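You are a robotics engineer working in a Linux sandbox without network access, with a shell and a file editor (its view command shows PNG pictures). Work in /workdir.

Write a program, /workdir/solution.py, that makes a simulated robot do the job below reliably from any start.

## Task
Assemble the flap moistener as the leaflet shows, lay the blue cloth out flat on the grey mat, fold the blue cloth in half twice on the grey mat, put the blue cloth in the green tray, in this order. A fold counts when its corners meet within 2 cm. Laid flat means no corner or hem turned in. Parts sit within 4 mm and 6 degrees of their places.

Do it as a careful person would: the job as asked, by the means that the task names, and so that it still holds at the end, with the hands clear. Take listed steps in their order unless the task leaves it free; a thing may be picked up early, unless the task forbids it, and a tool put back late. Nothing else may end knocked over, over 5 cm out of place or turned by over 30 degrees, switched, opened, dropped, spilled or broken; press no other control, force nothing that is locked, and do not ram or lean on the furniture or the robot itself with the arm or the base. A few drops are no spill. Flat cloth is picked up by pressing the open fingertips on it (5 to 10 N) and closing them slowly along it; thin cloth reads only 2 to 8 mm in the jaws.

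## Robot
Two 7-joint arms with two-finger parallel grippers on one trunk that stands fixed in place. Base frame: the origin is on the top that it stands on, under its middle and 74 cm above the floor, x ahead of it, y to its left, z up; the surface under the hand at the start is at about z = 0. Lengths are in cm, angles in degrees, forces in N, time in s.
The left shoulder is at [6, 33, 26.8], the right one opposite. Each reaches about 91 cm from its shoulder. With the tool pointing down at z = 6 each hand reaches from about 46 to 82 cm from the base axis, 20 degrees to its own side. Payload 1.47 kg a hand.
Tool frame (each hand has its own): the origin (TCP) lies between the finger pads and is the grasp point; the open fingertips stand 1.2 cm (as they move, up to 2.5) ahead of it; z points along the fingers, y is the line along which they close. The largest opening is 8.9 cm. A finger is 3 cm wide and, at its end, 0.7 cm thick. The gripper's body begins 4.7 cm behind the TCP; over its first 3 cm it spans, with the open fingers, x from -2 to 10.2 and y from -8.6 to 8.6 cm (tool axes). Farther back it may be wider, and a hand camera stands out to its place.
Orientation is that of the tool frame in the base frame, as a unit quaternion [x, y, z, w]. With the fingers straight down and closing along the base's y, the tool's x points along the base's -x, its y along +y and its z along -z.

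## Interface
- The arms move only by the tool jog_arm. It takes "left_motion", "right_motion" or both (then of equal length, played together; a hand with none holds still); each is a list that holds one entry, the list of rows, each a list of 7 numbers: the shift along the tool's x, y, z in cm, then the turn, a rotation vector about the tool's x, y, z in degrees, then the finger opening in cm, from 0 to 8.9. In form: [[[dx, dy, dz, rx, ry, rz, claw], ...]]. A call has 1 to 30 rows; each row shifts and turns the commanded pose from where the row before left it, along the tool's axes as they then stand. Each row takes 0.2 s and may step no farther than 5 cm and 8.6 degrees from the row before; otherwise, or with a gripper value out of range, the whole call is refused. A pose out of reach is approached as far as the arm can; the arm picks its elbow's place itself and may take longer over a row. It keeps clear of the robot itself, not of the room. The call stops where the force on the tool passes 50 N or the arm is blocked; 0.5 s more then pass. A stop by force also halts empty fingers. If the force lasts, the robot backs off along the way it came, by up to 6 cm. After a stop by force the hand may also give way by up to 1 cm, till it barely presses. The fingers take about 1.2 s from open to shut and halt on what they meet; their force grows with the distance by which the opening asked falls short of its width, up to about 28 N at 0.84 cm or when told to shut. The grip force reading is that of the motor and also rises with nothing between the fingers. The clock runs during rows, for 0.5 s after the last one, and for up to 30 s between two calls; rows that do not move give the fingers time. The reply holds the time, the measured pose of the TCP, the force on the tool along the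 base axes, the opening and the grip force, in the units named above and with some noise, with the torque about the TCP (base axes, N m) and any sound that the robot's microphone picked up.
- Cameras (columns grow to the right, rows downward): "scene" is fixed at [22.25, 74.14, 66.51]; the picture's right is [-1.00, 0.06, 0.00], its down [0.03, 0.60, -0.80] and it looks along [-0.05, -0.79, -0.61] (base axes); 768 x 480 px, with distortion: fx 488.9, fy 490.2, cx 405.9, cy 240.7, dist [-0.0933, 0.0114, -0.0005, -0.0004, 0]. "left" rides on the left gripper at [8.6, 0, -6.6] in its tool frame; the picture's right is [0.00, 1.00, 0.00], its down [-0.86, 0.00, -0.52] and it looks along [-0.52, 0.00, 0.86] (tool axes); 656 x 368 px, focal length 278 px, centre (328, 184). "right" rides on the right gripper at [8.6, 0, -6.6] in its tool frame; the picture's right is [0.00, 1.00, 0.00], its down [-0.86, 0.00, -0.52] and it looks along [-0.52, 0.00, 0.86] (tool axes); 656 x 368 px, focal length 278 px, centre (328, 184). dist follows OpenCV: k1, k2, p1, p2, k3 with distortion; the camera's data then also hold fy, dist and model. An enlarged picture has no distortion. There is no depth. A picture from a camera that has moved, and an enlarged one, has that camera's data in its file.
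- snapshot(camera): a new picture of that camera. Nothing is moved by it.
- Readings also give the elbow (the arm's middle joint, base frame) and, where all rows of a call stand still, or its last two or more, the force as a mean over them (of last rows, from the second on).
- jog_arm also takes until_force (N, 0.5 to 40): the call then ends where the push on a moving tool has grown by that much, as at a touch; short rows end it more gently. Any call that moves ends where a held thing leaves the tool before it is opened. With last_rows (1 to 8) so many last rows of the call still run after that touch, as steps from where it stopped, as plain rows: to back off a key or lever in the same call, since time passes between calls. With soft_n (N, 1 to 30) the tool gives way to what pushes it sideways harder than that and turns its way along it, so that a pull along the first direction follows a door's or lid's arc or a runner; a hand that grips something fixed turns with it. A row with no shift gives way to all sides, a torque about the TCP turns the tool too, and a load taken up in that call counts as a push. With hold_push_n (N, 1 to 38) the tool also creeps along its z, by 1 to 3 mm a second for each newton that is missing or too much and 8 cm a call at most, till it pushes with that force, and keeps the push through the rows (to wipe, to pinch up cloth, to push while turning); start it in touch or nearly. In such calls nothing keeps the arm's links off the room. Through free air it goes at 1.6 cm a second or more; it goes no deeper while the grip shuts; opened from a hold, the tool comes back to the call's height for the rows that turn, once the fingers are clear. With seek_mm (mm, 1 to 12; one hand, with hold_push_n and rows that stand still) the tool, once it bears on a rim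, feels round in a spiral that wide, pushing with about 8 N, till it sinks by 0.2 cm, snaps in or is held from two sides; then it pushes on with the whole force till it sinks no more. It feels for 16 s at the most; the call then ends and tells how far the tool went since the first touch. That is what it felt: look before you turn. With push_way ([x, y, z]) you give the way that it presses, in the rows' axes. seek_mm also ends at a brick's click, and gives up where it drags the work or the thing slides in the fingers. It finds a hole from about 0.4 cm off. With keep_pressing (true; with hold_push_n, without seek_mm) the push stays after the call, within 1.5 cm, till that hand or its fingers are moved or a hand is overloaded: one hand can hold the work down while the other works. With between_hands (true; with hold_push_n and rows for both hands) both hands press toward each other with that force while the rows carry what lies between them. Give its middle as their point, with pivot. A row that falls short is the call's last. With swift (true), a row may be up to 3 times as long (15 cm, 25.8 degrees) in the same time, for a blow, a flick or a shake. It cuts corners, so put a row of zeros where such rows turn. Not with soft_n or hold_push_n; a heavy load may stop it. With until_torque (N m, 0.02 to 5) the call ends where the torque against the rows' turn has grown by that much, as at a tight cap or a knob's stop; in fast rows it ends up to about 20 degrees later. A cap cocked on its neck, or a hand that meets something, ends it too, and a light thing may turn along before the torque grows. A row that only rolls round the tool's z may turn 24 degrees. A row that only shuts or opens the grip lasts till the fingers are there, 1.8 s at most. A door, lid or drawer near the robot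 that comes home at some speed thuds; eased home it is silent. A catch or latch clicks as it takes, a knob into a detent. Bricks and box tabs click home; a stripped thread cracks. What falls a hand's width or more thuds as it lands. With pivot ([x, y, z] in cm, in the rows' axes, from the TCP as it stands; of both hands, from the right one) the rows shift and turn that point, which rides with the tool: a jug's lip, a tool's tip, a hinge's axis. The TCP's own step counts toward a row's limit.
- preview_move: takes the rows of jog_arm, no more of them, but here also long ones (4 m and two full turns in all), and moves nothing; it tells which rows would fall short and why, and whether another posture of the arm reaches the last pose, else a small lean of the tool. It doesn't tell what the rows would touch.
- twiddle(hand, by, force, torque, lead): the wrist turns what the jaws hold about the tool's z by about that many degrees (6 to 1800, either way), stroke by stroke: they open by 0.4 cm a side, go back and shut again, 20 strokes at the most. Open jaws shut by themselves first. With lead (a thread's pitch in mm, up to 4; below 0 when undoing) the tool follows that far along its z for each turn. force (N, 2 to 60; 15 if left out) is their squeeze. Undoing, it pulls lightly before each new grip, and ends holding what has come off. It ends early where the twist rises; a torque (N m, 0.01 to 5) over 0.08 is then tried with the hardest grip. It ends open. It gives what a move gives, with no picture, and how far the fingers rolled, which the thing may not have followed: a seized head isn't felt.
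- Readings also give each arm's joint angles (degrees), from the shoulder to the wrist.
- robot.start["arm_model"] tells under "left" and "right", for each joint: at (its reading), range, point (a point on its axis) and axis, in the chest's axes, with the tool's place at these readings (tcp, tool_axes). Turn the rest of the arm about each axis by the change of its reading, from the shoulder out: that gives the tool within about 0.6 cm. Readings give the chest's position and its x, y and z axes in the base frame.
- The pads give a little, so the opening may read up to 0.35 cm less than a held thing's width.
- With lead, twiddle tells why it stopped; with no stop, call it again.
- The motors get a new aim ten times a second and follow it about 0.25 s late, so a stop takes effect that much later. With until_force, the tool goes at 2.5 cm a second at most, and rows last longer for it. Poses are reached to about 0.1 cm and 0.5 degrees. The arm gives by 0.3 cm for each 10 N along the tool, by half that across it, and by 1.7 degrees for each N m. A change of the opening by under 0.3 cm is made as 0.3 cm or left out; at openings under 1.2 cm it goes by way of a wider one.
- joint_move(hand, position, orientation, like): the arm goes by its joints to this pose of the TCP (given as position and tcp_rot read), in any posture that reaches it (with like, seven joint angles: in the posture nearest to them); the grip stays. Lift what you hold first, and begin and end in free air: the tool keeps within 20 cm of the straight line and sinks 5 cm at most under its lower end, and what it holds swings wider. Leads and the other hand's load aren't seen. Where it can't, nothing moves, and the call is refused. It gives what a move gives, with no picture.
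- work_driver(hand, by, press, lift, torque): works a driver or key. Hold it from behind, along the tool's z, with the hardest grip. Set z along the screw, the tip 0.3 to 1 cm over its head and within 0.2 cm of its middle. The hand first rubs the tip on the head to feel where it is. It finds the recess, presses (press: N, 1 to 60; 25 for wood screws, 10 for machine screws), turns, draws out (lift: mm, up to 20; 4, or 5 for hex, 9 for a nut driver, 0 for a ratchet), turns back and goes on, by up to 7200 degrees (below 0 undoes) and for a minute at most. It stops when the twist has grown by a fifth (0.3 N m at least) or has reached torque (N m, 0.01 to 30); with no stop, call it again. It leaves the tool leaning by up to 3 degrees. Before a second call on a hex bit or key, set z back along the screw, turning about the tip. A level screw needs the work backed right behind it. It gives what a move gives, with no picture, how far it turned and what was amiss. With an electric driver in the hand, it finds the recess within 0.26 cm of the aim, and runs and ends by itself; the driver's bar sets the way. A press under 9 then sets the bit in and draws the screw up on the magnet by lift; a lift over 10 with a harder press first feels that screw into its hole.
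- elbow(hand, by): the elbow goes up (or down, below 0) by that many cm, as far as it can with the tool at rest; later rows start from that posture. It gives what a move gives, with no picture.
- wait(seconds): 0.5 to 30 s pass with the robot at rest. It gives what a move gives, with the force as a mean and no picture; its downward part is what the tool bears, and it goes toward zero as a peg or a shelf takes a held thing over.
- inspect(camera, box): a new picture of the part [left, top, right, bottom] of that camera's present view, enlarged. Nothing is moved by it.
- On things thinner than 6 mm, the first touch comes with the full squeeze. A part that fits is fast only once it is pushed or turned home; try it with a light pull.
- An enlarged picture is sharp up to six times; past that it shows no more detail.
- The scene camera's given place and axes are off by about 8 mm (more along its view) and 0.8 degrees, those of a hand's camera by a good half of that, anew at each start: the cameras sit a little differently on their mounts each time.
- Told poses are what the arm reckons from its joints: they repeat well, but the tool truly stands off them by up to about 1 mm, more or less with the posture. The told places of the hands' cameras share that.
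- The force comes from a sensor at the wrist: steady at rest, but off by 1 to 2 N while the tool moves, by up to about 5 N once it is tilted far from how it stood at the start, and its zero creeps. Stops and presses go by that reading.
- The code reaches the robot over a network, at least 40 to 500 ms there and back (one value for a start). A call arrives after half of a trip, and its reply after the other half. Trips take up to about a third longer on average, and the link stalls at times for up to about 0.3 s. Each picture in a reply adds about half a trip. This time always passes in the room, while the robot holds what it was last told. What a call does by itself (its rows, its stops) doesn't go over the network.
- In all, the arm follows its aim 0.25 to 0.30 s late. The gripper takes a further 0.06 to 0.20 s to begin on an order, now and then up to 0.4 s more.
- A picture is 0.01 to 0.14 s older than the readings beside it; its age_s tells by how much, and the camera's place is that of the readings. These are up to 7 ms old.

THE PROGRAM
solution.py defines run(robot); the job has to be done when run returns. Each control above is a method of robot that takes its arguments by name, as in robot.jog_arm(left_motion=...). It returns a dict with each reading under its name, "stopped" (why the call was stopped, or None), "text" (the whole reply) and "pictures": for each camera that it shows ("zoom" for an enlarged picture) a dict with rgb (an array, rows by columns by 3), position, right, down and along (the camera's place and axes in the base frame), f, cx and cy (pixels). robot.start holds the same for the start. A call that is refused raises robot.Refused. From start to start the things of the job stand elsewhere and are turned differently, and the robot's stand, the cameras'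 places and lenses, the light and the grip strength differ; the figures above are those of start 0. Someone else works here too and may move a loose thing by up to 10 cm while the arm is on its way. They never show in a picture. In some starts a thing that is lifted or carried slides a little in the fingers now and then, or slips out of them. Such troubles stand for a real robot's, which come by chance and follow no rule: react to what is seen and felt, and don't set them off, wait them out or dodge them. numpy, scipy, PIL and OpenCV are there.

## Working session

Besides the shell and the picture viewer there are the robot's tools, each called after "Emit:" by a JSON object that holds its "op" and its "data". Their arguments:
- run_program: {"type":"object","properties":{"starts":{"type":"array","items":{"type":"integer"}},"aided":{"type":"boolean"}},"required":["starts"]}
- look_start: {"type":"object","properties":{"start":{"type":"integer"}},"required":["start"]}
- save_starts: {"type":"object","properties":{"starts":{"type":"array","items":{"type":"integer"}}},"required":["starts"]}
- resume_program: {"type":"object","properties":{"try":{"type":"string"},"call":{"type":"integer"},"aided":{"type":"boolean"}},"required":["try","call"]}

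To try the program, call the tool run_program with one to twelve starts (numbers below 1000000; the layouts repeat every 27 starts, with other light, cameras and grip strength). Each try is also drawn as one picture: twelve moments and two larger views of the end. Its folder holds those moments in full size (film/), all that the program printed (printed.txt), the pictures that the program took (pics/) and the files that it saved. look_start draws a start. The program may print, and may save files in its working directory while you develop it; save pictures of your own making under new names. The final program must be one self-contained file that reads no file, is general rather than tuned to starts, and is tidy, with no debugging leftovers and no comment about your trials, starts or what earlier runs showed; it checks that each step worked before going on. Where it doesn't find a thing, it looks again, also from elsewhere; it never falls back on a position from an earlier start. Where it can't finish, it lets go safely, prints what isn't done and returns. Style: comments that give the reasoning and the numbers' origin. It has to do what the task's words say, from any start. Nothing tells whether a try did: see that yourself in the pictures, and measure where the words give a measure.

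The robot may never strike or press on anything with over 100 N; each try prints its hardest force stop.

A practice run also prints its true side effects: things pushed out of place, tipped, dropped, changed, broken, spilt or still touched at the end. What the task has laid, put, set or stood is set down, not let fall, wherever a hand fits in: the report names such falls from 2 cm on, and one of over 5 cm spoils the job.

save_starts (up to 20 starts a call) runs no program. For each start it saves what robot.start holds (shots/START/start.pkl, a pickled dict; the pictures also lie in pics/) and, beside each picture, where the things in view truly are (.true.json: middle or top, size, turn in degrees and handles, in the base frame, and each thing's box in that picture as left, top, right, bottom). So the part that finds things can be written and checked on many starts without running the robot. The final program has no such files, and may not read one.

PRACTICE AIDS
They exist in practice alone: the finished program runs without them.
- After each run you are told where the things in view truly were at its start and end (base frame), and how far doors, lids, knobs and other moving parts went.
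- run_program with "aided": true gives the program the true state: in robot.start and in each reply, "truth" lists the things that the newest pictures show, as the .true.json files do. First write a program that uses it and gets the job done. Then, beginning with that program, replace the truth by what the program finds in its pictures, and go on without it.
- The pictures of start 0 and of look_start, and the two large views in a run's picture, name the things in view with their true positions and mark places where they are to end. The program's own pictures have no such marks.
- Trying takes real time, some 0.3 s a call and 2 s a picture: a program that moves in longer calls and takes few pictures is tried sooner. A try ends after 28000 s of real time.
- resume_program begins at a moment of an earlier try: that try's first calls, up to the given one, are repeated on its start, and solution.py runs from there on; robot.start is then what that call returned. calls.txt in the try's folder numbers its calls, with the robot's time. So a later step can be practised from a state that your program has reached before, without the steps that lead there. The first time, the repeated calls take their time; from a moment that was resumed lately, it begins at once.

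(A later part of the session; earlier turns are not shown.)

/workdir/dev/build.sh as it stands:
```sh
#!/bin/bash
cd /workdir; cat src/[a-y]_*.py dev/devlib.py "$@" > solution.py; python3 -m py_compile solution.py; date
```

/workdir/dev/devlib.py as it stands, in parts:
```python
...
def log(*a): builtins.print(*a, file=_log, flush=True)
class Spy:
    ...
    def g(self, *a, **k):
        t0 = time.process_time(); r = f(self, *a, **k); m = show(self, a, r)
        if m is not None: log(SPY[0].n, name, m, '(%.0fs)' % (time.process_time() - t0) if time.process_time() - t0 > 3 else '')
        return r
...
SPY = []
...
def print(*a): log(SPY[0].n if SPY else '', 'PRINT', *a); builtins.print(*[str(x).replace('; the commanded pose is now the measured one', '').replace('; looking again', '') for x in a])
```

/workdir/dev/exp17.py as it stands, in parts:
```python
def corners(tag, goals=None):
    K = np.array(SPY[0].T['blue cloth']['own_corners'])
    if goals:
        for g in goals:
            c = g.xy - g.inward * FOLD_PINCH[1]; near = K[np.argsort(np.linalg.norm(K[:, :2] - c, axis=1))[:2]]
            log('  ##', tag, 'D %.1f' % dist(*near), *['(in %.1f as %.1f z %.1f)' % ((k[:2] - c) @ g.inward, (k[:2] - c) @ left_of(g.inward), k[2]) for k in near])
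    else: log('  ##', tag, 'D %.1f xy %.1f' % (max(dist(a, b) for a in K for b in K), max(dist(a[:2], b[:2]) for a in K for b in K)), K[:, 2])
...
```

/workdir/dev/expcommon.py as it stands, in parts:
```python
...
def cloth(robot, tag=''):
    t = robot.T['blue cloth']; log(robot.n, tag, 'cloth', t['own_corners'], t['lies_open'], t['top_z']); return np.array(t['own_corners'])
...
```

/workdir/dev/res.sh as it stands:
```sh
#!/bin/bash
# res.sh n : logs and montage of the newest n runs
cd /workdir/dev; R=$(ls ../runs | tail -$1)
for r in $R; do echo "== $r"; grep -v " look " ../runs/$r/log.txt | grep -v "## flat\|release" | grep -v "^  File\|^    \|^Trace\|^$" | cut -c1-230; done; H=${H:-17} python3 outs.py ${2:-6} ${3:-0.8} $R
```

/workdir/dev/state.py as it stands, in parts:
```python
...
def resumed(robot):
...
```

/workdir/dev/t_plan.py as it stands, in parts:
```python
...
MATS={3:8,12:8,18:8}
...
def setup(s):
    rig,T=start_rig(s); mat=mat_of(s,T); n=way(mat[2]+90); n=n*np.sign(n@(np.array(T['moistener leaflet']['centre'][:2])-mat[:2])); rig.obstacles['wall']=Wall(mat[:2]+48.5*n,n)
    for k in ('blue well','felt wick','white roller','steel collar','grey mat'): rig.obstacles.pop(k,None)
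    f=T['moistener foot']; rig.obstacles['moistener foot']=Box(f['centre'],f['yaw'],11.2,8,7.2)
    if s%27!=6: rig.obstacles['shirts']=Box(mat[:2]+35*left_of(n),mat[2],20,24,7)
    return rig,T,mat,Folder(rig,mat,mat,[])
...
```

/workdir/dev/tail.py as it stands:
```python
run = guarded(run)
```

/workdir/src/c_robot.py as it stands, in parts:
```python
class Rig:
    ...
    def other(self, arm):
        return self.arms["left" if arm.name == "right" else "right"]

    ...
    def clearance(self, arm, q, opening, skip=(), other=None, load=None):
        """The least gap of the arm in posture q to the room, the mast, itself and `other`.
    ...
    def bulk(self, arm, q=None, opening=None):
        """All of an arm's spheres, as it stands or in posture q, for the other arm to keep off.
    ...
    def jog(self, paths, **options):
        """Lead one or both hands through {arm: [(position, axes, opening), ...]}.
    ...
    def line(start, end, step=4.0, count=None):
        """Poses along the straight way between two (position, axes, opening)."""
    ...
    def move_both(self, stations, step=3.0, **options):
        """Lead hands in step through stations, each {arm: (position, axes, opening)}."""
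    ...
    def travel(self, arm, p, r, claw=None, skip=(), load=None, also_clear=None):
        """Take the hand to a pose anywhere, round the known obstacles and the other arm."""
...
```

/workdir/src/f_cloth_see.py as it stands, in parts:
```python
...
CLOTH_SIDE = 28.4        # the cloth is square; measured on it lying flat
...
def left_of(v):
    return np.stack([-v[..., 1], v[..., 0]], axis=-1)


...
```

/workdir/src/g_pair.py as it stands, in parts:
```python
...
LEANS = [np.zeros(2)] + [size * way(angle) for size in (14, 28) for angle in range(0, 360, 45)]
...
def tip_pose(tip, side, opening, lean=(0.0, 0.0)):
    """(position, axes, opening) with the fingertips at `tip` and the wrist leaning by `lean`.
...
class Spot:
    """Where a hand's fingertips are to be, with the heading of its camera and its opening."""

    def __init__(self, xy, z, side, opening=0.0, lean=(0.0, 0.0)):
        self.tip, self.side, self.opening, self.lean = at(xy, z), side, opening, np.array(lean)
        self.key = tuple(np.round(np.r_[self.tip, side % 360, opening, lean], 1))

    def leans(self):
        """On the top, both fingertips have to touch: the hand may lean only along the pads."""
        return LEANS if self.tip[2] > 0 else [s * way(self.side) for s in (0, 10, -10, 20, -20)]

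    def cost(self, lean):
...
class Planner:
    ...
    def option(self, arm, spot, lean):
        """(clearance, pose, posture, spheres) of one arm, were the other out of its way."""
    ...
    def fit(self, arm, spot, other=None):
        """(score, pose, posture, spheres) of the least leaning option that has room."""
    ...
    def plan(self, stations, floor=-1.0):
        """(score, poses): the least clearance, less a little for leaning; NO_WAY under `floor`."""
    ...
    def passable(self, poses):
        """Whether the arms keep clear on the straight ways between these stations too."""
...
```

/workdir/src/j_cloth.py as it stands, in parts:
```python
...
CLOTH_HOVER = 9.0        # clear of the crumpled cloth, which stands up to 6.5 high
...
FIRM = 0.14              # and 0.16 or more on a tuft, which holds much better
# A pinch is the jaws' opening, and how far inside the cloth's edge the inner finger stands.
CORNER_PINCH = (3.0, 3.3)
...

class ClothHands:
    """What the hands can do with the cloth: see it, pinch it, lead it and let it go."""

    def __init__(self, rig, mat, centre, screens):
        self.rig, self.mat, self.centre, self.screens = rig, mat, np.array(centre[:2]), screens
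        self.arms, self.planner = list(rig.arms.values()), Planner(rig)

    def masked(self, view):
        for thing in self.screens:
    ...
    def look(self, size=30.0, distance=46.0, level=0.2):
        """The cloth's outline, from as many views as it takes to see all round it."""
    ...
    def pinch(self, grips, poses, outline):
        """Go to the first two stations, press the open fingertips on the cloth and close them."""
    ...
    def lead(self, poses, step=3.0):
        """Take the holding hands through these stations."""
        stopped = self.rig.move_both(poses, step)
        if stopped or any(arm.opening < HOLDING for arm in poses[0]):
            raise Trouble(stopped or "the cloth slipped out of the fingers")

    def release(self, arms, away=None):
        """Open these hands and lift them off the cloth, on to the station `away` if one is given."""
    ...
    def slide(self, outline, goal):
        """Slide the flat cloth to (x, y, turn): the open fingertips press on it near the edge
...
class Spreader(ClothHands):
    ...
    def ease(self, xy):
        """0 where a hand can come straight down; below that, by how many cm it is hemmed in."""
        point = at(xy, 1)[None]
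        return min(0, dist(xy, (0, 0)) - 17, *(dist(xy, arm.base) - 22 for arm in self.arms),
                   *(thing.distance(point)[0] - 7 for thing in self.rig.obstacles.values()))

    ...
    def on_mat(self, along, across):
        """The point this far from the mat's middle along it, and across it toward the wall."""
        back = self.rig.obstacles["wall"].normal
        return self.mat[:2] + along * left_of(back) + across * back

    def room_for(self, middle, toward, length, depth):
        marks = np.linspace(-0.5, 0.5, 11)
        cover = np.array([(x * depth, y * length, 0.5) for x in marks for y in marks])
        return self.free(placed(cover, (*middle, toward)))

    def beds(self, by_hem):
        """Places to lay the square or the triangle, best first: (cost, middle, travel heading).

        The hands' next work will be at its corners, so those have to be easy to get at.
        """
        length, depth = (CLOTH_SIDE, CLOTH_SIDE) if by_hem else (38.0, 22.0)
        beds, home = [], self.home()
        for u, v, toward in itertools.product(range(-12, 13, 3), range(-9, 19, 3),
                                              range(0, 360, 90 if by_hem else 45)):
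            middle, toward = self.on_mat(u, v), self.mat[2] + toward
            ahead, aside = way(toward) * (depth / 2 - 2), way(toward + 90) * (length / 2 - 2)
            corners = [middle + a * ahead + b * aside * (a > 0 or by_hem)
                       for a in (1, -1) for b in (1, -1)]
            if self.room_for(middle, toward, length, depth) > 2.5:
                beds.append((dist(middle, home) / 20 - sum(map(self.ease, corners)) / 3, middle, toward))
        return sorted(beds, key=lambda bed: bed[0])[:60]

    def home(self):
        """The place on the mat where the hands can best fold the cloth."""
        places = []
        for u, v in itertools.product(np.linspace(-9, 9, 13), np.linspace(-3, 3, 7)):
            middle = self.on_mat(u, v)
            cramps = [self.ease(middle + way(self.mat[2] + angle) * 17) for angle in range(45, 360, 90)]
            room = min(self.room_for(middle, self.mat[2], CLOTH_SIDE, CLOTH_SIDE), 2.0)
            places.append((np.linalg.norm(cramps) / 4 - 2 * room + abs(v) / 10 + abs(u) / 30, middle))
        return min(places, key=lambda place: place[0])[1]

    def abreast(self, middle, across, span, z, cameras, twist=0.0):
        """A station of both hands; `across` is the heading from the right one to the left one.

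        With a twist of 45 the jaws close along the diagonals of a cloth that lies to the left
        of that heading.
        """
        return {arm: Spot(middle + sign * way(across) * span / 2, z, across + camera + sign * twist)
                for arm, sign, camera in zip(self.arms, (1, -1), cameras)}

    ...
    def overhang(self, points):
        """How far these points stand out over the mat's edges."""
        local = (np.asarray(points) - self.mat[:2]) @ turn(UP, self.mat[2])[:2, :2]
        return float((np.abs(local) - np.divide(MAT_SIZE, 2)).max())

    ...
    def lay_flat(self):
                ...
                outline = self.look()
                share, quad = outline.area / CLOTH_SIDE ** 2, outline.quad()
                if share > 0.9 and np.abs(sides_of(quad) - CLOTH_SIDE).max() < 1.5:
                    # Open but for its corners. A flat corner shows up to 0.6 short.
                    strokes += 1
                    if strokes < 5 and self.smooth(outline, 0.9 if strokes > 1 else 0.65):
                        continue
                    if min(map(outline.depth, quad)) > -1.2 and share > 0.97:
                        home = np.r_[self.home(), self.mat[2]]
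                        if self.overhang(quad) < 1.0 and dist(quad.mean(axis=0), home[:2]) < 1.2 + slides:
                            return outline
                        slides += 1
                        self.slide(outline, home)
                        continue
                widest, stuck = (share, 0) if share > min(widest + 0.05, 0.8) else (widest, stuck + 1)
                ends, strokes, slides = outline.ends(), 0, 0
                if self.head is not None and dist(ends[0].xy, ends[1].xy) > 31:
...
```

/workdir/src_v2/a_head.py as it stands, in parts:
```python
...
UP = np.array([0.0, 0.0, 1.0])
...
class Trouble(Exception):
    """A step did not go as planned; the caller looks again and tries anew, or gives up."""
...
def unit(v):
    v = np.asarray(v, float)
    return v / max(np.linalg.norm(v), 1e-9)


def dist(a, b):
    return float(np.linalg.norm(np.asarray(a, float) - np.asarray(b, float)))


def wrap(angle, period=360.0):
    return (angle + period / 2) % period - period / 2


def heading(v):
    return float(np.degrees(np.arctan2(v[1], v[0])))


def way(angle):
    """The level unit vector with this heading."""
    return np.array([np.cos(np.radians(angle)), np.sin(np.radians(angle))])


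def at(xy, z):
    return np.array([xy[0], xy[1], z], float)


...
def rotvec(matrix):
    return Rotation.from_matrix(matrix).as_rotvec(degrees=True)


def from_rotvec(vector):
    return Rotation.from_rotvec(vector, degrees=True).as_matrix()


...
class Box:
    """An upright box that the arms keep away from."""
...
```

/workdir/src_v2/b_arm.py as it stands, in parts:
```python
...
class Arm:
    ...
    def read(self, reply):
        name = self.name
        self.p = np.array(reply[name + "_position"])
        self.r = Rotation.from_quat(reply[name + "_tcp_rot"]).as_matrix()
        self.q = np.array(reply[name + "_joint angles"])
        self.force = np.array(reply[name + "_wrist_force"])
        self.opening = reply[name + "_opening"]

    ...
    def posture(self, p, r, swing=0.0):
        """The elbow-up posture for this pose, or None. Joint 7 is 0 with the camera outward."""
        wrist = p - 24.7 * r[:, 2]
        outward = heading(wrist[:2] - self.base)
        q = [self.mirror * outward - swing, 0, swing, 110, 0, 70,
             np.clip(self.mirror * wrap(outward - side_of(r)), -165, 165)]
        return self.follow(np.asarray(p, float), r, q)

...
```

```bash
cd /workdir
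cp -r src src_v3
python3 - <<'EOF'
import re
p='/workdir/src/g_pair.py'; s=open(p).read()
s=s.replace('''    def __init__(self, xy, z, side, opening=0.0, lean=(0.0, 0.0)):
        self.tip, self.side, self.opening, self.lean = at(xy, z), side, opening, np.array(lean)
        self.key = tuple(np.round(np.r_[self.tip, side % 360, opening, lean], 1))

    def leans(self):
        """On the top, both fingertips have to touch: the hand may lean only along the pads."""
        return LEANS if self.tip[2] > 0 else [s * way(self.side) for s in (0, 10, -10, 20, -20)]
''','''    def __init__(self, xy, z, side, opening=0.0, lean=(0.0, 0.0), rocks=(0, 10, -10, 20, -20)):
        self.tip, self.side, self.opening, self.lean = at(xy, z), side, opening, np.array(lean)
        self.key, self.rocks = tuple(np.round(np.r_[self.tip, side % 360, opening, lean], 1)), rocks

    def leans(self):
        """On the top, both fingertips have to touch: the hand may only rock along the pads."""
        return LEANS if self.tip[2] > 0 else [rock * way(self.side) for rock in self.rocks]
''')
open(p,'w').write(s)
p='/workdir/src/j_cloth.py'; s=open(p).read()
a=s.index('# A pinch is the jaws'); b=s.index('class ClothHands')
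s=s[:a]+'''# A pinch is the jaws' opening, how far inside the cloth's edge the inner finger stands, and by
# how many degrees the hand leans outward so that the outer finger bears on the top beside it.
CORNER_PINCH = (3.0, 3.3, 0)


class Grip:
    """A place to pinch. The inner finger stays there while the outer one gathers the cloth.

    Pads that rock get under only the uppermost of several layers.
    """

    def __init__(self, edge, inward, pinch, layers=1, lean=(0.0, 0.0)):
        self.opening, depth, self.dip = pinch
        self.inward, self.xy, self.lean = inward, edge + inward * depth, np.array(lean)
        self.sides, self.layers = (heading(inward) + 90, heading(inward) - 90), layers

    @classmethod
    def on(cls, corner):
        """A pinch creases the cloth for good, so it takes no more of a corner than it must."""
        return cls(corner.xy + corner.inward * max(corner.cut - 1.0, 0), corner.inward, CORNER_PINCH)

    def spots(self, side):
        """Over the place, and down on it."""
        xy = self.xy - self.inward * self.opening / 2
        return (Spot(xy, CLOTH_HOVER, side, self.opening, self.lean),
                Spot(xy - unit(self.lean) * 0.8, 0, side, self.opening,
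                     self.lean - self.inward * self.dip, *[(0,)] * (self.layers > 1)))


'''+s[b:]
a=s.index('    def home(self):'); b=s.index('    def abreast')
s=s[:a]+s[b:]
s=s.replace("beds, home = [], self.home()","beds, home = [], self.home")
s=s.replace("home = np.r_[self.home(), self.mat[2]]","home = np.r_[self.home, self.mat[2]]")
open(p,'w').write(s)
EOF
cat > src/k_fold.py <<'EOF'


# Pinches for one, two and four layers: the more there are, the more cloth it takes to get the
# undermost off the mat.
FOLD_PINCHES = {1: (4.2, 3.0, 2), 2: (5.5, 3.6, 3), 4: (6.0, 4.0, 4)}


def rectangle_at(middle, along, length, width):
    """The corners of a rectangle, anticlockwise."""
    signs = np.array([(-1, -1), (1, -1), (1, 1), (-1, 1)])
    return middle + signs * (length / 2, width / 2) @ np.array([along, left_of(along)])


class Folder(Spreader):
    """Folds the flat cloth twice and puts it in the tray.

    `ways` are the directions of the two folds. The four corners end in a stack in the direction
    of their sum, and a pinch of that stack keeps them together on the way to the tray.
    """

    # A held corner's way over to the opposite one, as shares of the length, of the height that a
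    # taut cloth would allow and of the tilt. Staying under that height spares the lower half.
    ARC = ((0.04, 0.2, 0), (0.22, 0.68, 0.15), (0.48, 0.92, 0.4), (0.72, 0.75, 0.7),
           (0.92, 0.3, 0.95), (1, 0, 1))
    # Tilted outward at the end, the jaws lay the pinched tip down pointing the right way.
    TILT = 35.0

    def grip_at(self, quad, index, out, crease):
        """The grip on a corner of a cloth that is to be folded toward `out`."""
        corner, middle = quad[index], quad.mean(axis=0)
        edges = [unit(quad[k % 4] - corner) for k in (index + 1, index - 1)]
        if crease is None or (corner - middle) @ crease < 0:
            layers = 1 if crease is None else 2
            return Grip(corner, unit(sum(edges)), FOLD_PINCHES[layers], layers)
        # At the crease the jaws close along it. The hands are 11 cm apart: this one leans away.
        along, across = sorted(edges, key=lambda edge: -abs(edge @ out))
        return Grip(corner + across * 1.8, along, CREASE_PINCH, 2, crease * 18)

    def arc(self, grip, goal, side):
        """The spots of a hand that lays one corner on another, lets go and backs off."""
        out, low = -goal.inward, 1.6 + 0.2 * grip.layers
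        end = goal.xy + out * BEYOND[grip.layers]
        swing, radius = wrap(heading(out) - heading(grip.inward)), dist(grip.xy, end) / 2
        spots = [Spot(grip.xy + (end - grip.xy) * share, low + height * (radius - low),
                      side + swing * share, 0, grip.lean + out * self.TILT * tilt)
                 for share, height, tilt in self.ARC]
        back = from_rotvec(at(left_of(out), 0) * self.TILT) @ UP * 3
        return [*grip.spots(side), *spots, *(
            Spot(xy, z, side + swing, 1.5, grip.lean + out * self.TILT * tilt) for xy, z, tilt in (
                (end, low - 0.4, 1), (end + back[:2], low + back[2], 1), (end + back[:2], 9, 0.5)))]

    def plan_fold(self, quad, out, crease=None, floor=-4.0, stations=None):
        """(score, poses, grips) for both hands to fold the cloth toward `out`."""
        best, order = (floor, None, None), np.argsort(quad @ out)
        for held in (order[:2], order[1::-1]):
            pairs = {arm: (self.grip_at(quad, index, out, crease), self.grip_at(
                quad, next(k for k in order[2:] if (k - index) % 2), out, crease))
                for arm, index in zip(self.arms, held)}
            for turned in itertools.product((0, 1), repeat=2):
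                arcs = [self.arc(grip, goal, grip.sides[which])
                        for (grip, goal), which in zip(pairs.values(), turned)]
                spots = [dict(zip(self.arms, both)) for both in zip(*arcs)]
                if any(self.planner.plan([spots[k]], best[0] + 0.05)[1] is None for k in (1, 7)):
                    continue
                score, poses = self.planner.plan(spots, best[0] + 0.05)
                if poses is not None and self.planner.passable(poses):
                    best = (score, poses, {arm: pair[0] for arm, pair in pairs.items()})
        return best

    def plan_carry(self, quad, stack, tray, floor=-3.0):
        """(score, poses to lift, poses to lay, grips, heading) for taking the cloth to the tray.

        It is drawn down along the tray's diagonal, where the jaws have most room to open.
        """
        best, middle = (floor, None, None, None, None), quad.mean(axis=0)
        corner = max(quad, key=lambda corner: corner @ stack)
        grip = Grip(corner, unit(middle - corner), FOLD_PINCHES[4], 4)
        ahead, half = dist(grip.xy, middle), dist(corner, middle)
        hang = ahead + half
        for arm, side in itertools.product(self.arms, grip.sides):
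            lifting = [*grip.spots(side), Spot(grip.xy + grip.inward, 5, side),
                       Spot(grip.xy + grip.inward * hang * 0.6, hang + 4, side)]
            most, lift = self.planner.plan([{arm: spot} for spot in lifting], best[0] + 0.05)
            for toward in range(45, 360, 90) if lift else ():
                onward = way(heading(tray.axes[:, 0]) + toward)
                end = tray.centre[:2] + onward * (ahead + TRAY_ON)
                turned = side + heading(onward) - heading(-grip.inward)
                laying = [Spot(end - onward * back, z, turned) for back, z in (
                    (hang + 1, hang + 5), (hang + 0.5, hang + 0.5), (0.55 * hang, 0.7 * hang),
                    (2, 5), (0, 1.0))]
                score, lay = self.planner.plan([{arm: spot} for spot in laying], best[0] + 0.05)
                score = min(score, most) - abs(wrap(turned - side)) / 400
                if lay is not None and score > best[0]:
                    best = (score, lift, lay, {arm: grip}, onward)
        return best

    def choose_home(self, tray):
        """Settle where on the mat the hands can best fold the cloth, and in which directions.

        Where a shoulder stands close to the mat, a hem may have to overhang it a little.
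        """
        options, best = [], (-9.0, None, None)
        for u, v in itertools.product(np.arange(-8, 9) * 1.4, np.arange(-2, 6) * 1.4):
            middle = self.on_mat(u, v)
            quad = rectangle_at(middle, way(self.mat[2]), CLOTH_SIDE, CLOTH_SIDE)
            if self.room_for(middle, self.mat[2], CLOTH_SIDE, CLOTH_SIDE) > 0.5:
                cramp = np.linalg.norm([self.ease(middle + (c - middle) * 0.85) for c in quad])
                options.append((max(self.overhang(quad), 0) * 0.6 + cramp / 6, middle, quad))
        for cost, middle, quad in sorted(options, key=lambda option: option[0])[:40]:
            for first in (way(self.mat[2] + angle) for angle in range(0, 360, 90)):
                if 2.0 - cost < best[0] + 0.3:
                    break
                most, poses, _ = self.plan_fold(quad, first, None, max(best[0] + cost + 0.2, -2))
                half = rectangle_at(middle + first * CLOTH_SIDE / 4, first, CLOTH_SIDE / 2, CLOTH_SIDE)
                for second in (left_of(first), -left_of(first)) if poses else ():
                    floor, stack = max(best[0] + cost + 0.2, -2), first + second
                    quarter = rectangle_at(middle + stack * CLOTH_SIDE / 4, first, *[CLOTH_SIDE / 2] * 2)
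                    carry = self.plan_carry(quarter, stack, tray, floor)
                    fold = self.plan_fold(half, second, -first, floor) if carry[1] else carry
                    if fold[1] is not None and min(most, carry[0], fold[0]) > floor:
                        best = (min(most, carry[0], fold[0]) - cost, middle, (first, second))
                        self.scores = (most, fold[0], carry[0], cost)
        if best[1] is None:
            raise Trouble("the hands have no room to fold the cloth")
        _, self.home, self.ways = best

    def fold(self, outline, out, crease=None):
        """Both hands take the corners of one edge and lay them on those of the opposite one."""
        rig, quad = self.rig, outline.quad()
        _, poses, grips = self.plan_fold(quad, out, crease)
        if poses is None:
            raise Trouble("the hands cannot reach the cloth's corners")
        self.pinch(grips, poses, outline)
        self.lead(poses[2:-3], 2.0)
        # The jaws open only a little, and slowly, so that they do not flick the corners.
        rig.jog({arm: rig.line((arm.aim_p, arm.aim_r, 0), pose, count=4) + [pose] * 2
                 for arm, pose in poses[-3].items()})
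        for arm in self.arms:
            arm.busy = False
        rig.move_both(poses[-2:-1], 1.0)
        rig.move_both(poses[-1:])
        self.centre = quad.mean(axis=0) + out * np.ptp(quad @ out) / 4

    def carry(self, outline, stack, tray):
        """One hand takes the stack of corners and draws the cloth down into the tray."""
        _, lift, lay, grips, onward = self.plan_carry(outline.quad(), stack, tray)
        if lift is None:
            raise Trouble("no hand can take the cloth to the tray")
        self.pinch(grips, lift, outline)
        self.lead(lift[2:], 2.0)
        load = np.array([(x, 0, z, 2.0) for x in (-6, 0, 6) for z in (8, 17)])
        for arm in grips:
            self.rig.travel(arm, *lay[0][arm], load=load)
        self.lead(lay[1:], 1.5)
        self.release(list(grips))
        self.centre = tray.centre[:2]
        return onward


CREASE_PINCH = (4.2, 2.8, 4)
BEYOND = {1: 0.5, 2: 0.3}
TRAY_ON = 0.5
EOF
cd dev; head -12 t_parts.py; head -12 tops.py
cat > t_home.py <<'EOF'
from t_plan import *
MATS[6]=6
def things(s,T): return ' '.join('%s%s'%(k.split()[-1][:4],np.round(T[k]['centre'][:2]).astype(int).tolist()) for k in ('moistener foot','blue well','felt wick','white roller','steel collar') if k in T)
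for s in map(int,sys.argv[2:]):
    rig,T,mat,job=setup(s); t0=time.time()
    t=rig.obstacles.pop('green tray',None) or (Box(T['green tray']['top'],T['green tray']['yaw'],21,21,2.2) if 'green tray' in T else Box((58,-52) if abs(mat[2]+45)<5 else (30,-45),mat[2],21,21,2.2))
    if sys.argv[1]=='0': del rig.obstacles['moistener foot']
    try:
        job.choose_home(t); q=rectangle_at(job.home,way(mat[2]),28.4,28.4)
        print(s,'mat',mat,'home',job.home,'over %.1f'%job.overhang(q),[round(heading(w)) for w in job.ways],np.array(job.scores),'%.0fs'%(time.time()-t0),things(s,T),flush=True)
    except Trouble as e: print(s,mat,e,'%.0fs'%(time.time()-t0),things(s,T),flush=True)
EOF
export OMP_NUM_THREADS=1; (timeout 500 python3 t_home.py 0 1 2 9 0 > /tmp/a.txt 2>&1 &  timeout 500 python3 t_home.py 0 3 6 8 4 > /tmp/b.txt 2>&1; wait); cat /tmp/a.txt /tmp/b.txt
```

```text
from rect import *
import time
NAMES={'foot':'moistener foot','well':'blue well','wick':'felt wick','roller':'white roller','collar':'steel collar'}
def true_pose(part,T):
    t=T[NAMES[part.name]]; return np.array(t['centre'][:2]), t['yaw']+(90 if part.name=='roller' else 0)
def draw(v,part,im=None,screens=()):
    im=np.ascontiguousarray(v.rgb[...,::-1]).copy() if im is None else im
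    pts,_=seen_edges(v,part,part.p,part.r,screens); u=v.project(pts@part.r.T+part.p)
    for (x,y),s in zip(u,v.shows(u)): cv2.circle(im,(int(x*8),int(y*8)),8,(0,255,0) if s else (0,0,255),-1,cv2.LINE_AA,3)
    return im
if __name__=='__main__':
  for run in sys.argv[1:]:
# ortho views of the cloth in the top pictures of runs: tops.py run...
import sys,os,pickle; sys.path.insert(0,'/workdir/dev')
from mont import mont
src=''.join(open('/workdir/src/'+f).read() for f in sorted(os.listdir('/workdir/src')) if f.endswith('.py')); exec(src)
def pics(run):
    f=open(run+'/pics.pkl','rb')
    while True:
        try: d=pickle.load(f)
        except EOFError: return
        d['pic']['rgb']=cv2.imdecode(d['pic']['png'],1)[...,::-1]
        d['T']={}
        for x in d['truth'] or []: d['T'].setdefault(x['name'],{}).update(x)
1 mat [ 28.3  19.  -90. ] home [31.1  9.2] over 1.0 [-90, 0] [-1.   1.4  1.2  1.3] 32s foot[20, -6] well[42, -24] wick[42, -6] roll[28, -21] coll[14, -22]
2 [ 28.3  24.  -90. ] the hands have no room to fold the cloth 38s foot[27, -6] well[13, -9] wick[45, -14] roll[23, -20] coll[42, -3]
9 [ 23.3  14.  -90. ] the hands have no room to fold the cloth 37s foot[1, -17] well[16, -22] wick[33, -28] roll[25, -29] coll[30, -12]
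0 mat [ 28.3   9.  -90. ] home [29.7  0.6] over -0.4 [0, 90] [1.3 1.7 2.  0. ] 12s foot[5, -13] well[19, -33] wick[42, -32] roll[28, -32] coll[34, -18]
3 [ 13.6  -9.  -45. ] the hands have no room to fold the cloth 48s foot[19, -39] well[34, -48] wick[53, -32] roll[38, -33] coll[44, -19]
6 [16.   6.6 45. ] the hands have no room to fold the cloth 42s foot[46, 12] well[49, 32] wick[60, 22] roll[39, 44] coll[36, 25]
8 [ 13.6  -9.  -45. ] the hands have no room to fold the cloth 45s foot[26, -35] well[41, -55] wick[49, -24] roll[42, -42] coll[43, -30]
4 [ 28.3  24.  -90. ] the hands have no room to fold the cloth 40s foot[20, -5] well[10, -20] wick[38, -20] roll[28, -20] coll[38, -6]
```

```bash
cd /workdir/dev; cat > t_why.py <<'EOF'
from t_plan import *
def why(job,quad,out,crease=None):
    order=np.argsort(quad@out); res=[]
    for held in (order[:2],order[1::-1]):
        pairs={arm:(job.grip_at(quad,i,out,crease),job.grip_at(quad,next(k for k in order[2:] if (k-i)%2),out,crease)) for arm,i in zip(job.arms,held)}
        for turned in itertools.product((0,1),repeat=2):
            arcs=[job.arc(g,h,g.sides[w]) for (g,h),w in zip(pairs.values(),turned)]
            sp=[dict(zip(job.arms,b)) for b in zip(*arcs)]
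            one=[[job.planner.fit(a,s[a])[0] for s in sp] for a in job.arms]; both=[job.planner.plan([s],-50)[0] for s in sp]
            res.append((np.clip(both,-3,2).sum(),turned,[round(x[1].side)%360 for x in arcs],one,both,job.planner.plan(sp,-50)))
    r=max(res,key=lambda r:r[0]); f=lambda x:' '.join('%4.1f'%v if v>-50 else '   x' for v in x)
    print(' out %4d'%heading(out),r[2],'L',f(r[3][0]),'\n'+' '*20,'R',f(r[3][1]),'\n'+' '*20,'B',f(r[4]),'plan %.1f'%r[5][0],r[5][1] is not None and job.planner.passable(r[5][1]))
if __name__=='__main__':
  s=int(sys.argv[1]); rig,T,mat,job=setup(s); del rig.obstacles['moistener foot']; c=np.array(eval(sys.argv[2]),float)
  for a in range(0,360,90): why(job,rectangle_at(c,way(mat[2]),28.4,28.4),way(mat[2]+a))
EOF
export OMP_NUM_THREADS=1; python3 t_why.py 1 31.1,10.2;  python3 t_why.py 3 21.8,-13.2
```

```text
 out  -90 [45, 315] L  1.7    x  1.7  2.0  2.0  2.0  1.7  1.7  1.7  1.7  2.0 
                     R  2.0  2.0  2.0  2.0  2.0  2.0  1.7  1.7  1.7  1.7  2.0 
                     B  1.7    x  1.7  2.0  2.0  2.0  1.7  1.7  1.7  1.7  2.0 plan -99.0 False
 out    0 [225, 135] L  1.7    x  1.7  2.0  2.0  2.0  2.0  2.0  2.0  2.0  2.0 
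                     R  2.0  1.5  2.0  2.0  2.0  2.0  2.0  1.7  1.7  1.7  2.0 
                     B  1.7    x  1.7  2.0  2.0  2.0  2.0  1.7  1.7  1.7  2.0 plan -99.0 False
 out   90 [45, 315] L  2.0  1.3  2.0  2.0  2.0  2.0  2.0  2.0  2.0  2.0  2.0 
                     R  2.0  2.0  2.0  2.0  2.0  1.7  1.4  0.4  0.3    x  1.3 
                     B  2.0  1.3  2.0  2.0  2.0  1.7  0.8    x    x    x  1.3 plan -99.0 False
 out  180 [315, 45] L  2.0  2.0  2.0  2.0  2.0  1.4    x    x    x    x  1.4 
                     R  2.0  1.3  2.0  2.0  2.0  2.0  1.7  1.4  1.4  1.4  2.0 
                     B  2.0  1.3  2.0  2.0  2.0  1.4    x    x    x    x  1.4 plan -99.0 False
 out  -45 [180, 90] L  2.0  2.0  2.0  2.0  2.0  2.0  2.0  2.0  2.0  2.0  2.0 
                     R  1.4    x  1.2  1.7  1.4  1.4  1.7  2.0  2.0  2.0  1.7 
                     B  1.4    x  1.2  1.7  1.4  1.4  1.7  2.0  2.0  2.0  1.7 plan -99.0 False
 out   45 [270, 0] L  1.7  0.2  1.7  2.0  2.0  2.0  2.0  2.0  2.0  2.0  2.0 
                     R  1.7  0.7  1.7  2.0  2.0  2.0  2.0  2.0  2.0  2.0  2.0 
                     B  0.5    x  1.4  2.0  2.0  2.0  2.0  2.0  2.0  2.0  2.0 plan -99.0 False
 out  135 [270, 0] L  2.0  2.0  2.0  2.0  2.0  1.7  1.4  1.7  1.7  1.4  1.7 
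                     R  1.7  0.7  1.7  1.7  1.7  1.7  1.4  0.3  0.4  1.4  1.4 
                     B  1.7  0.7  1.7  1.7  1.7  1.7  1.4  0.3  0.4  1.4  1.4 plan 0.3 True
 out -135 [270, 0] L  2.0  2.0  2.0  2.0  2.0  1.7  1.4 -0.1 -0.1 -0.2  1.4 
                     R  2.0  2.0  2.0  2.0  1.7  1.2  1.7  1.7  1.7  2.0  1.7 
                     B  2.0  1.9  1.7  2.0  1.7  1.2  1.4 -0.1 -0.1 -0.2  1.4 plan -99.0 False
```

```bash
cd /workdir/dev; cat > t_rad.py <<'EOF'
from t_plan import *
rig,T,mat,job=setup(1); arm=job.arms[0]; print(arm.limits.tolist())
for dip in (2,0,-4,-10):
  for sw in (0,20,-20,40,-40,60,-60):
    out=[]
    for r in np.arange(20,8,-0.25):
        p,R,_=tip_pose(at(arm.base+r*way(-38),0),225,4.2,way(135)*dip); q=arm.posture(p,R,sw)
        c=rig.clearance(arm,q,4.2)
        if q is None or c<0.3: break
        out=[r,q,c]
    print(dip,sw,out,'ik' if q is None else c)
for dip in (4,0):
  for r in np.arange(60,80,0.5):
    p,R,_=tip_pose(at(arm.base+r*way(-38),0),225,4.2,way(-38)*dip); q=arm.posture(p,R,0)
    if q is None: print('max',dip,r);break
EOF
export OMP_NUM_THREADS=1; python3 t_rad.py; grep -n "pinched left" ../runs/027_start13/log.txt | tail -1; sed -n 166,171p ../runs/027_start13/spy.txt | cut -c1-250
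```

```text
[[-175.0, 175.0], [-116.0, 118.0], [-175.0, 175.0], [-3.0, 181.0], [-175.0, 175.0], [-95.0, 178.0], [-175.0, 175.0]]
2 0 [] ik
2 20 [] ik
2 -20 [] ik
2 40 [] ik
2 -40 [] ik
2 60 [] ik
2 -60 [] ik
0 0 [] ik
0 20 [] ik
0 -20 [] ik
0 40 [] ik
0 -40 [] ik
0 60 [] 0.16983075479213738
0 -60 [np.float64(19.75), array([ 74.5, -37.6, -60. , 179.3, -59.2,  37.9, -61.5]), 3.510260375079934] ik
-4 0 [np.float64(20.0), array([ 38.3, -23.3,   0. , 179.2,  -1. ,  28. , -95.8]), 4.844743270443651] ik
-4 20 [np.float64(19.75), array([  25.4,  -24.8,   20. ,  179.4,   16.8,   29.2, -106.6]), 4.486683102396783] ik
-4 -20 [np.float64(19.75), array([ 51.4, -24.8, -20. , 179.3, -18.6,  29.4, -85.1]), 4.640145387443585] ik
-4 40 [np.float64(19.25), array([  12.6,  -29.1,   40. ,  179.1,   35.2,   33.3, -118. ]), 2.7362302308154316] ik
-4 -40 [np.float64(19.0), array([ 64. , -29.9, -40. , 179.4, -37.1,  34.2, -73.7]), 4.017769431950981] ik
-4 60 [np.float64(18.5), array([   0.1,  -39.6,   60. ,  178.5,   54.5,   43.3, -129.9]), 0.4581493962459966] 0.2862364544047331
-4 -60 [np.float64(18.0), array([ 75.9, -41.6, -60. , 179.3, -56.5,  45.5, -62.1]), 3.6172003750691104] ik
-10 0 [np.float64(17.0), array([ 39.1, -26.4,   0. , 179.3,  -1.7,  37.1, -94.5]), 4.759818278875709] ik
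-10 20 [np.float64(17.0), array([  25.4,  -27.4,   20. ,  179.1,   14.1,   37.9, -104.4]), 4.598758867555191] ik
-10 -20 [np.float64(16.75), array([ 52.6, -28.1, -20. , 179.4, -17.6,  38.6, -84.6]), 4.660007025096679] ik
-10 40 [np.float64(16.25), array([  12.8,  -33.2,   40. ,  179.4,   31.7,   42.4, -115.4]), 2.696375951608136] ik
-10 -40 [np.float64(16.25), array([ 65.9, -33.1, -40. , 179.2, -34.3,  43.2, -74. ]), 4.2455202601333895] ik
-10 60 [np.float64(15.5), array([   0.8,  -44.6,   60. ,  179. ,   50.6,   52.8, -127.3]), 0.4636134043869067] 0.29635730564342566
-10 -60 [np.float64(15.25), array([ 77.9, -45.9, -60. , 179.2, -52.9,  55. , -62.2]), 3.6461178486935832] ik
max 4 71.0
max 0 73.0
75:202 pinched left +0.6 [20.84  7.8   0.2 ] o 0.29 f [-2.  -0.6  6. ] 
166 639 425.1 jog_arm {} L3 p[44.53, 28.99, 3.86] f[0.2, -0.5, 0.3] o3.01 q[-5, 10, 13, 138, -12, 39, -28] R3 p[18.79, 29.1, 4.21] f[0.1, -0.2, 0.0] o2.95 q[79, 64, -11, 47, 19, 86, 25]
167 641 427.1 jog_arm {'until_force': 3} L8 p[44.58, 29.02, 2.78] f[0.5, -0.4, 1.1] o3.01 q[-5, 12, 13, 138, -13, 38, -27] stopped in row 6 (left hand): the force on the tool changed by as much as was asked; the commanded pose now lies on the row's l
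168 644 429.3 jog_arm {'until_force': 3} R8 p[18.82, 29.2, 2.98] f[0.1, 0.0, 1.5] o2.95 q[79, 65, -10, 47, 19, 85, 25] stopped in row 7 (right hand): the force on the tool changed by as much as was asked; the commanded pose now lies on the row's line
169 645  snapshot {'camera': 'right'}
170 649 432.2 jog_arm {'hold_push_n': 7} L8 p[43.66, 27.98, 2.77] f[1.0, -0.2, 6.4] o0.2 q[-4, 11, 14, 140, -13, 37, -26]
171 654 434.6 jog_arm {'hold_push_n': 7} R8 p[19.63, 28.18, 2.93] f[-1.1, 0.1, 7.1] o0.16 q[79, 61, -11, 53, 19, 83, 23]
```

```bash
cd /workdir/dev; python3 - <<'EOF'
s=open('t_why.py').read()
s=s.replace("    r=max(res,key=lambda r:r[0]); f=","    for r in (max(res[:4],key=lambda r:r[0]),max(res[4:],key=lambda r:r[0])):\n     f=").replace("    print(' out","     print(' out")
s=s.replace("for a in range(0,360,90): why(job,rectangle_at(c,way(mat[2]),28.4,28.4),way(mat[2]+a))","for a in eval(sys.argv[3]): why(job,rectangle_at(c,way(mat[2]),28.4,28.4),way(a))")
open('t_why.py','w').write(s)
EOF
export OMP_NUM_THREADS=1; python3 t_why.py 1 31.1,10.2 -90,0;  python3 t_why.py 1 31.1,15.2 -90,; python3 t_why.py 3 21.8,-13.2 45,-45
```

```text
 out  -90 [45, 315] L  1.7    x  1.7  2.0  2.0  2.0  1.7  1.7  1.7  1.7  2.0 
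                     R  2.0  2.0  2.0  2.0  2.0  2.0  1.7  1.7  1.7  1.7  2.0 
                     B  1.7    x  1.7  2.0  2.0  2.0  1.7  1.7  1.7  1.7  2.0 plan -99.0 False
 out  -90 [315, 45] L  2.0  2.0  2.0  2.0  2.0  2.0  1.7  1.7  1.7  1.7  2.0 
                     R  1.7    x  2.0  2.0  2.0  1.9  1.7  1.7  1.7  1.4  1.8 
                     B  1.7    x  2.0  2.0  2.0  1.9  1.7  1.7  1.7  1.4  1.8 plan -99.0 False
 out    0 [225, 135] L  1.7    x  1.7  2.0  2.0  2.0  2.0  2.0  2.0  2.0  2.0 
                     R  2.0  1.5  2.0  2.0  2.0  2.0  2.0  1.7  1.7  1.7  2.0 
                     B  1.7    x  1.7  2.0  2.0  2.0  2.0  1.7  1.7  1.7  2.0 plan -99.0 False
 out    0 [315, 225] L  2.0  2.0  2.0  2.0  2.0  2.0  2.0  2.0  2.0  2.0  2.0 
                     R  0.4    x  1.4  0.7  1.1  1.7  1.4  1.4  1.4  1.4  1.7 
                     B    x    x    x -0.7    x    x    x    x    x    x    x plan -99.0 False
 out  -90 [45, 315] L  1.7    x  1.7  1.7  2.0  2.0  1.7  1.7  1.7  1.7  2.0 
                     R  1.7  0.7  2.0  2.0  2.0  2.0  2.0  1.7  1.7  1.7  2.0 
                     B  1.6    x  1.7  1.7  2.0  2.0  1.7  1.7  1.7  1.7  2.0 plan -99.0 False
 out  -90 [315, 45] L  2.0  2.0  2.0  2.0  2.0  2.0  2.0  1.7  1.7  1.7  2.0 
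                     R  0.7    x  1.7  2.0  2.0  1.8  1.7  1.7  1.7  1.7  1.7 
                     B  0.7    x  1.7  2.0  2.0  1.8  1.7  1.7  1.7  1.7  1.7 plan -99.0 False
 out   45 [270, 0] L  1.7  0.2  1.7  2.0  2.0  2.0  2.0  2.0  2.0  2.0  2.0 
                     R  1.7  0.7  1.7  2.0  2.0  2.0  2.0  2.0  2.0  2.0  2.0 
                     B  0.5    x  1.4  2.0  2.0  2.0  2.0  2.0  2.0  2.0  2.0 plan -99.0 False
 out   45 [0, 270] L  1.7  1.2  1.7  2.0  2.0  2.0  2.0  2.0  2.0  2.0  2.0 
                     R  1.3    x  1.4  1.4  1.9  2.0  2.0  2.0  2.0  2.0  2.0 
                     B  1.3    x  1.4  1.4  1.9  1.7  1.7  1.7  1.7  1.4  1.7 plan -99.0 False
 out  -45 [90, 180] L  0.6    x  0.7  1.4  1.4  0.9    x -0.1 -0.1 -0.2  1.4 
                     R  2.0  2.0  2.0  1.7  1.0  1.7  2.0  2.0  2.0  2.0  2.0 
                     B -0.1    x  0.6  0.9  0.3  0.9    x -0.1 -0.1 -0.2  1.4 plan -99.0 False
 out  -45 [180, 90] L  2.0  2.0  2.0  2.0  2.0  2.0  2.0  2.0  2.0  2.0  2.0 
                     R  1.4    x  1.2  1.7  1.4  1.4  1.7  2.0  2.0  2.0  1.7 
                     B  1.4    x  1.2  1.7  1.4  1.4  1.7  2.0  2.0  2.0  1.7 plan -99.0 False
```

```bash
cd /workdir/dev; cat > fl.py <<'EOF'
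def K(): return np.array(SPY[0].T['blue cloth']['own_corners'])
def report(tag, folds):
    k = K(); D = np.linalg.norm(k[:, None] - k[None], axis=2); X = np.linalg.norm(k[:, None, :2] - k[None, :, :2], axis=2)
    if folds == 2: log('  ##', tag, 'D %.1f xy %.1f' % (D.max(), X.max()), k.tolist())
    else:
        ps = min((((0, 1), (2, 3)), ((0, 3), (1, 2))), key=lambda ps: D[ps[0]] + D[ps[1]]); log('  ##', tag, 'D', *['%.1f (xy %.1f)' % (D[p], X[p]) for p in ps], k.tolist())
def start_job(robot):
    robot, rig, mat = resumed(robot)
    return Folder(rig, mat, np.mean(robot.T['blue cloth']['own_corners'], axis=0), [])
EOF
cat > exp22.py <<'EOF'
def run(robot):
    job = start_job(robot); outline = job.look()
    job.slide(outline, np.r_[37.5, 11.5, 0]); outline = job.look()
    job.fold(outline, way(0)); outline = job.look(26, 36, 0.4); report('fold1', 1)
    for d in ((-8, 0), (0, 5), (4, 0), (-3, -5)):
        job.slide(outline, np.r_[outline.quad().mean(axis=0) + d, 0]); outline = job.look(26, 36, 0.4); report('slid %s' % (d,), 1)
EOF
./build.sh dev/clothlog.py dev/state.py dev/fl.py dev/exp22.py dev/tail.py
```

```text
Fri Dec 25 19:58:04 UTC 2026
```

Emit:
{"op": "resume_program", "data": {"try": "027_start13", "call": 162, "aided": true}}

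```text
start 13: the program ran to its end; ended at 556 s after 67 calls; force stops 0; side effects: none; picture: runs/049_start13/film.png
truly, at the start (base frame, cm): moistener foot middle [11.2, -6.9, 0.8], turned -97.0 degrees; blue well middle [21.1, -21.2, 2.6], turned -96.0 degrees; felt wick middle [6.6, -19.4, 0.9], turned 94.0 degrees; white roller middle [28.4, -27.7, 2.2], turned -5.0 degrees; steel collar middle [36.2, -7.3, 0.6], turned 14.0 degrees; blue cloth middle [25.8, 22.7, 2.3], its own corners [[21.4, 24.4, 0.4], [24.5, 12.3, 0.2], [22.0, 21.9, 4.5], [22.3, 32.1, 0.1]], 22% lying open; grey mat top [28.3, 19.0, 0.0], turned -90.0 degrees; green tray top [34.4, -45.7, 0.4], turned -90.0 degrees; green tray middle [34.4, -45.7, 1.1], turned -90.0 degrees; roller chock middle [28.6, -27.7, 0.6], turned -96.0 degrees; moistener leaflet middle [63.9, -14.8, 13.3], turned -88.0 degrees
truly, at the end (base frame, cm): moistener foot middle [11.2, -6.9, 0.8], turned -97.0 degrees; blue well middle [21.1, -21.2, 2.6], turned -96.0 degrees; felt wick middle [6.6, -19.4, 0.9], turned 94.0 degrees; white roller middle [28.4, -27.7, 2.2], turned -5.0 degrees; steel collar middle [36.2, -7.3, 0.6], turned 14.0 degrees; blue cloth middle [37.4, 11.7, 0.2], its own corners [[43.1, 25.8, 0.7], [45.1, 25.2, 0.1], [44.1, -2.6, 0.1], [44.2, -1.9, 0.8]], 51% lying open; grey mat top [28.3, 19.0, 0.0], turned -90.0 degrees; green tray top [34.4, -45.7, 0.4], turned -90.0 degrees; moistener leaflet middle [63.9, -14.8, 13.3], turned -88.0 degrees; roller chock middle [28.6, -27.7, 0.6], turned -96.0 degrees; yellow t-shirt middle [28.8, 54.4, 5.2], its own corners (two of the hem, then the upper outer ends) [[38.5, 57.5, 4.9], [38.2, 51.0, 5.5], [31.6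, 48.8, 5.0], [31.0, 60.0, 5.0]], the middle of its top edge [38.7, 54.5, 4.7], 28% lying open; folded yellow t-shirt middle [30.6, 53.8, 3.0], turned -89.0 degrees
```

```bash
cd /workdir/dev; ./res.sh 1 4 1.0
```

```text
== 049_start13
20 pinched left +0.0 [25.16 23.57  0.58] o 0.20 f [-1.9  0.2  8.5] 
21 pinched right +0.0 [24.81 -0.3   0.15] o 0.20 f [-0.3 -0.8  6.7] 
  ## fold1 D 2.2 (xy 2.0) 1.0 (xy 0.7) [[50.3, 25.7, 0.8], [52.3, 25.3, 0.1], [51.1, -2.5, 0.1], [51.2, -1.8, 0.8]]
  ## slid (-8, 0) D 2.2 (xy 2.1) 1.1 (xy 0.8) [[42.8, 25.4, 0.8], [44.8, 24.9, 0.1], [42.8, -2.6, 0.1], [42.9, -1.8, 0.8]]
  ## slid (0, 5) D 2.2 (xy 2.1) 1.1 (xy 0.8) [[42.5, 30.7, 0.7], [44.5, 30.0, 0.1], [43.0, 2.0, 0.1], [43.1, 2.8, 0.8]]
  ## slid (4, 0) D 2.2 (xy 2.1) 1.1 (xy 0.8) [[46.3, 30.7, 0.7], [48.3, 30.1, 0.1], [46.9, 2.1, 0.1], [47.0, 2.9, 0.8]]
  ## slid (-3, -5) D 2.2 (xy 2.1) 1.0 (xy 0.7) [[43.1, 25.8, 0.7], [45.1, 25.2, 0.1], [44.1, -2.6, 0.1], [44.2, -1.9, 0.8]]
```

View /workdir/view/a.png

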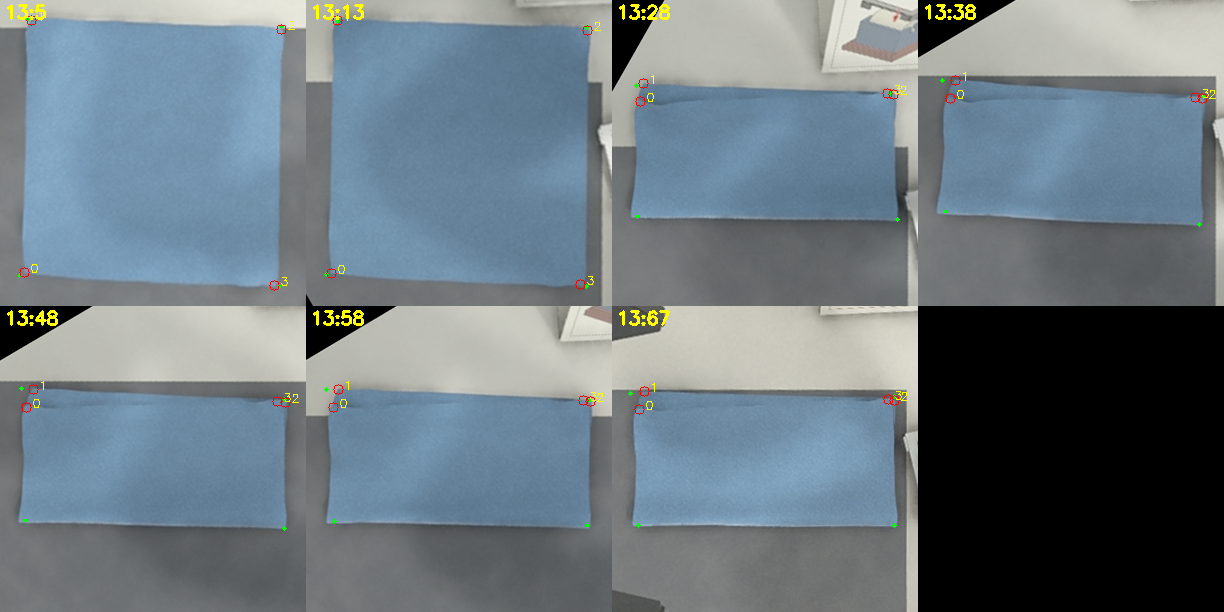

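```bash
cd /workdir/dev
cat > exp23.py <<'EOF'
def probe(job, arm, path, tag):
    rows = []; p0, r0 = arm.aim_p, arm.aim_r
    for p, r, c in path:
        rows.append([*(r0.T @ (p - p0)).tolist(), *rotvec(r0.T @ r).tolist(), float(c)]); p0, r0 = p, r
    t = job.rig.robot.preview_move(**{arm.name + '_motion': [rows]})['text']
    o = job.rig.other(arm); cl = [job.rig.clearance(arm, arm.posture(p, r), c, (), job.rig.bulk(o)) for p, r, c in path]
    log(tag, t[:400]); log('   ', ' '.join('%d:%.1f' % (i + 1, c) for i, c in enumerate(cl)))
def run(robot):
    job = start_job(robot); L, R = job.arms; rig = job.rig
    rig.travel(L, *tip_pose((44.7, 23.8, 9), 315, 4.2)); L.busy = True
    for side in (45, 225):
        for toward, start in ((135, (24, 17.3)), (160, (26, 25.7)), (110, (14, 14))):
            try: rig.travel(R, *tip_pose((*start, 6), side, 4.2, way(135) * 2))
            except Trouble as e: log(e); continue
            probe(job, R, [tip_pose((*(start + way(toward) * s), 0.5), side, 4.2, way(135) * 2) for s in np.arange(0, 14, 0.7)], 'side %d toward %d' % (side, toward))
    for side in (45, 135, 315):
        start = np.array((22, -3)); 
        try: rig.travel(R, *tip_pose((*start, 9), side, 4.2))
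        except Trouble as e: log(e); continue
        probe(job, R, [tip_pose((*(start + way(175) * s), 0.5), side, 4.2) for s in np.arange(0, 14, 0.7)], 'mast side %d' % side)
EOF
./build.sh dev/clothlog.py dev/state.py dev/fl.py dev/exp23.py dev/tail.py
```

```text
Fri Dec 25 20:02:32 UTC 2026
```

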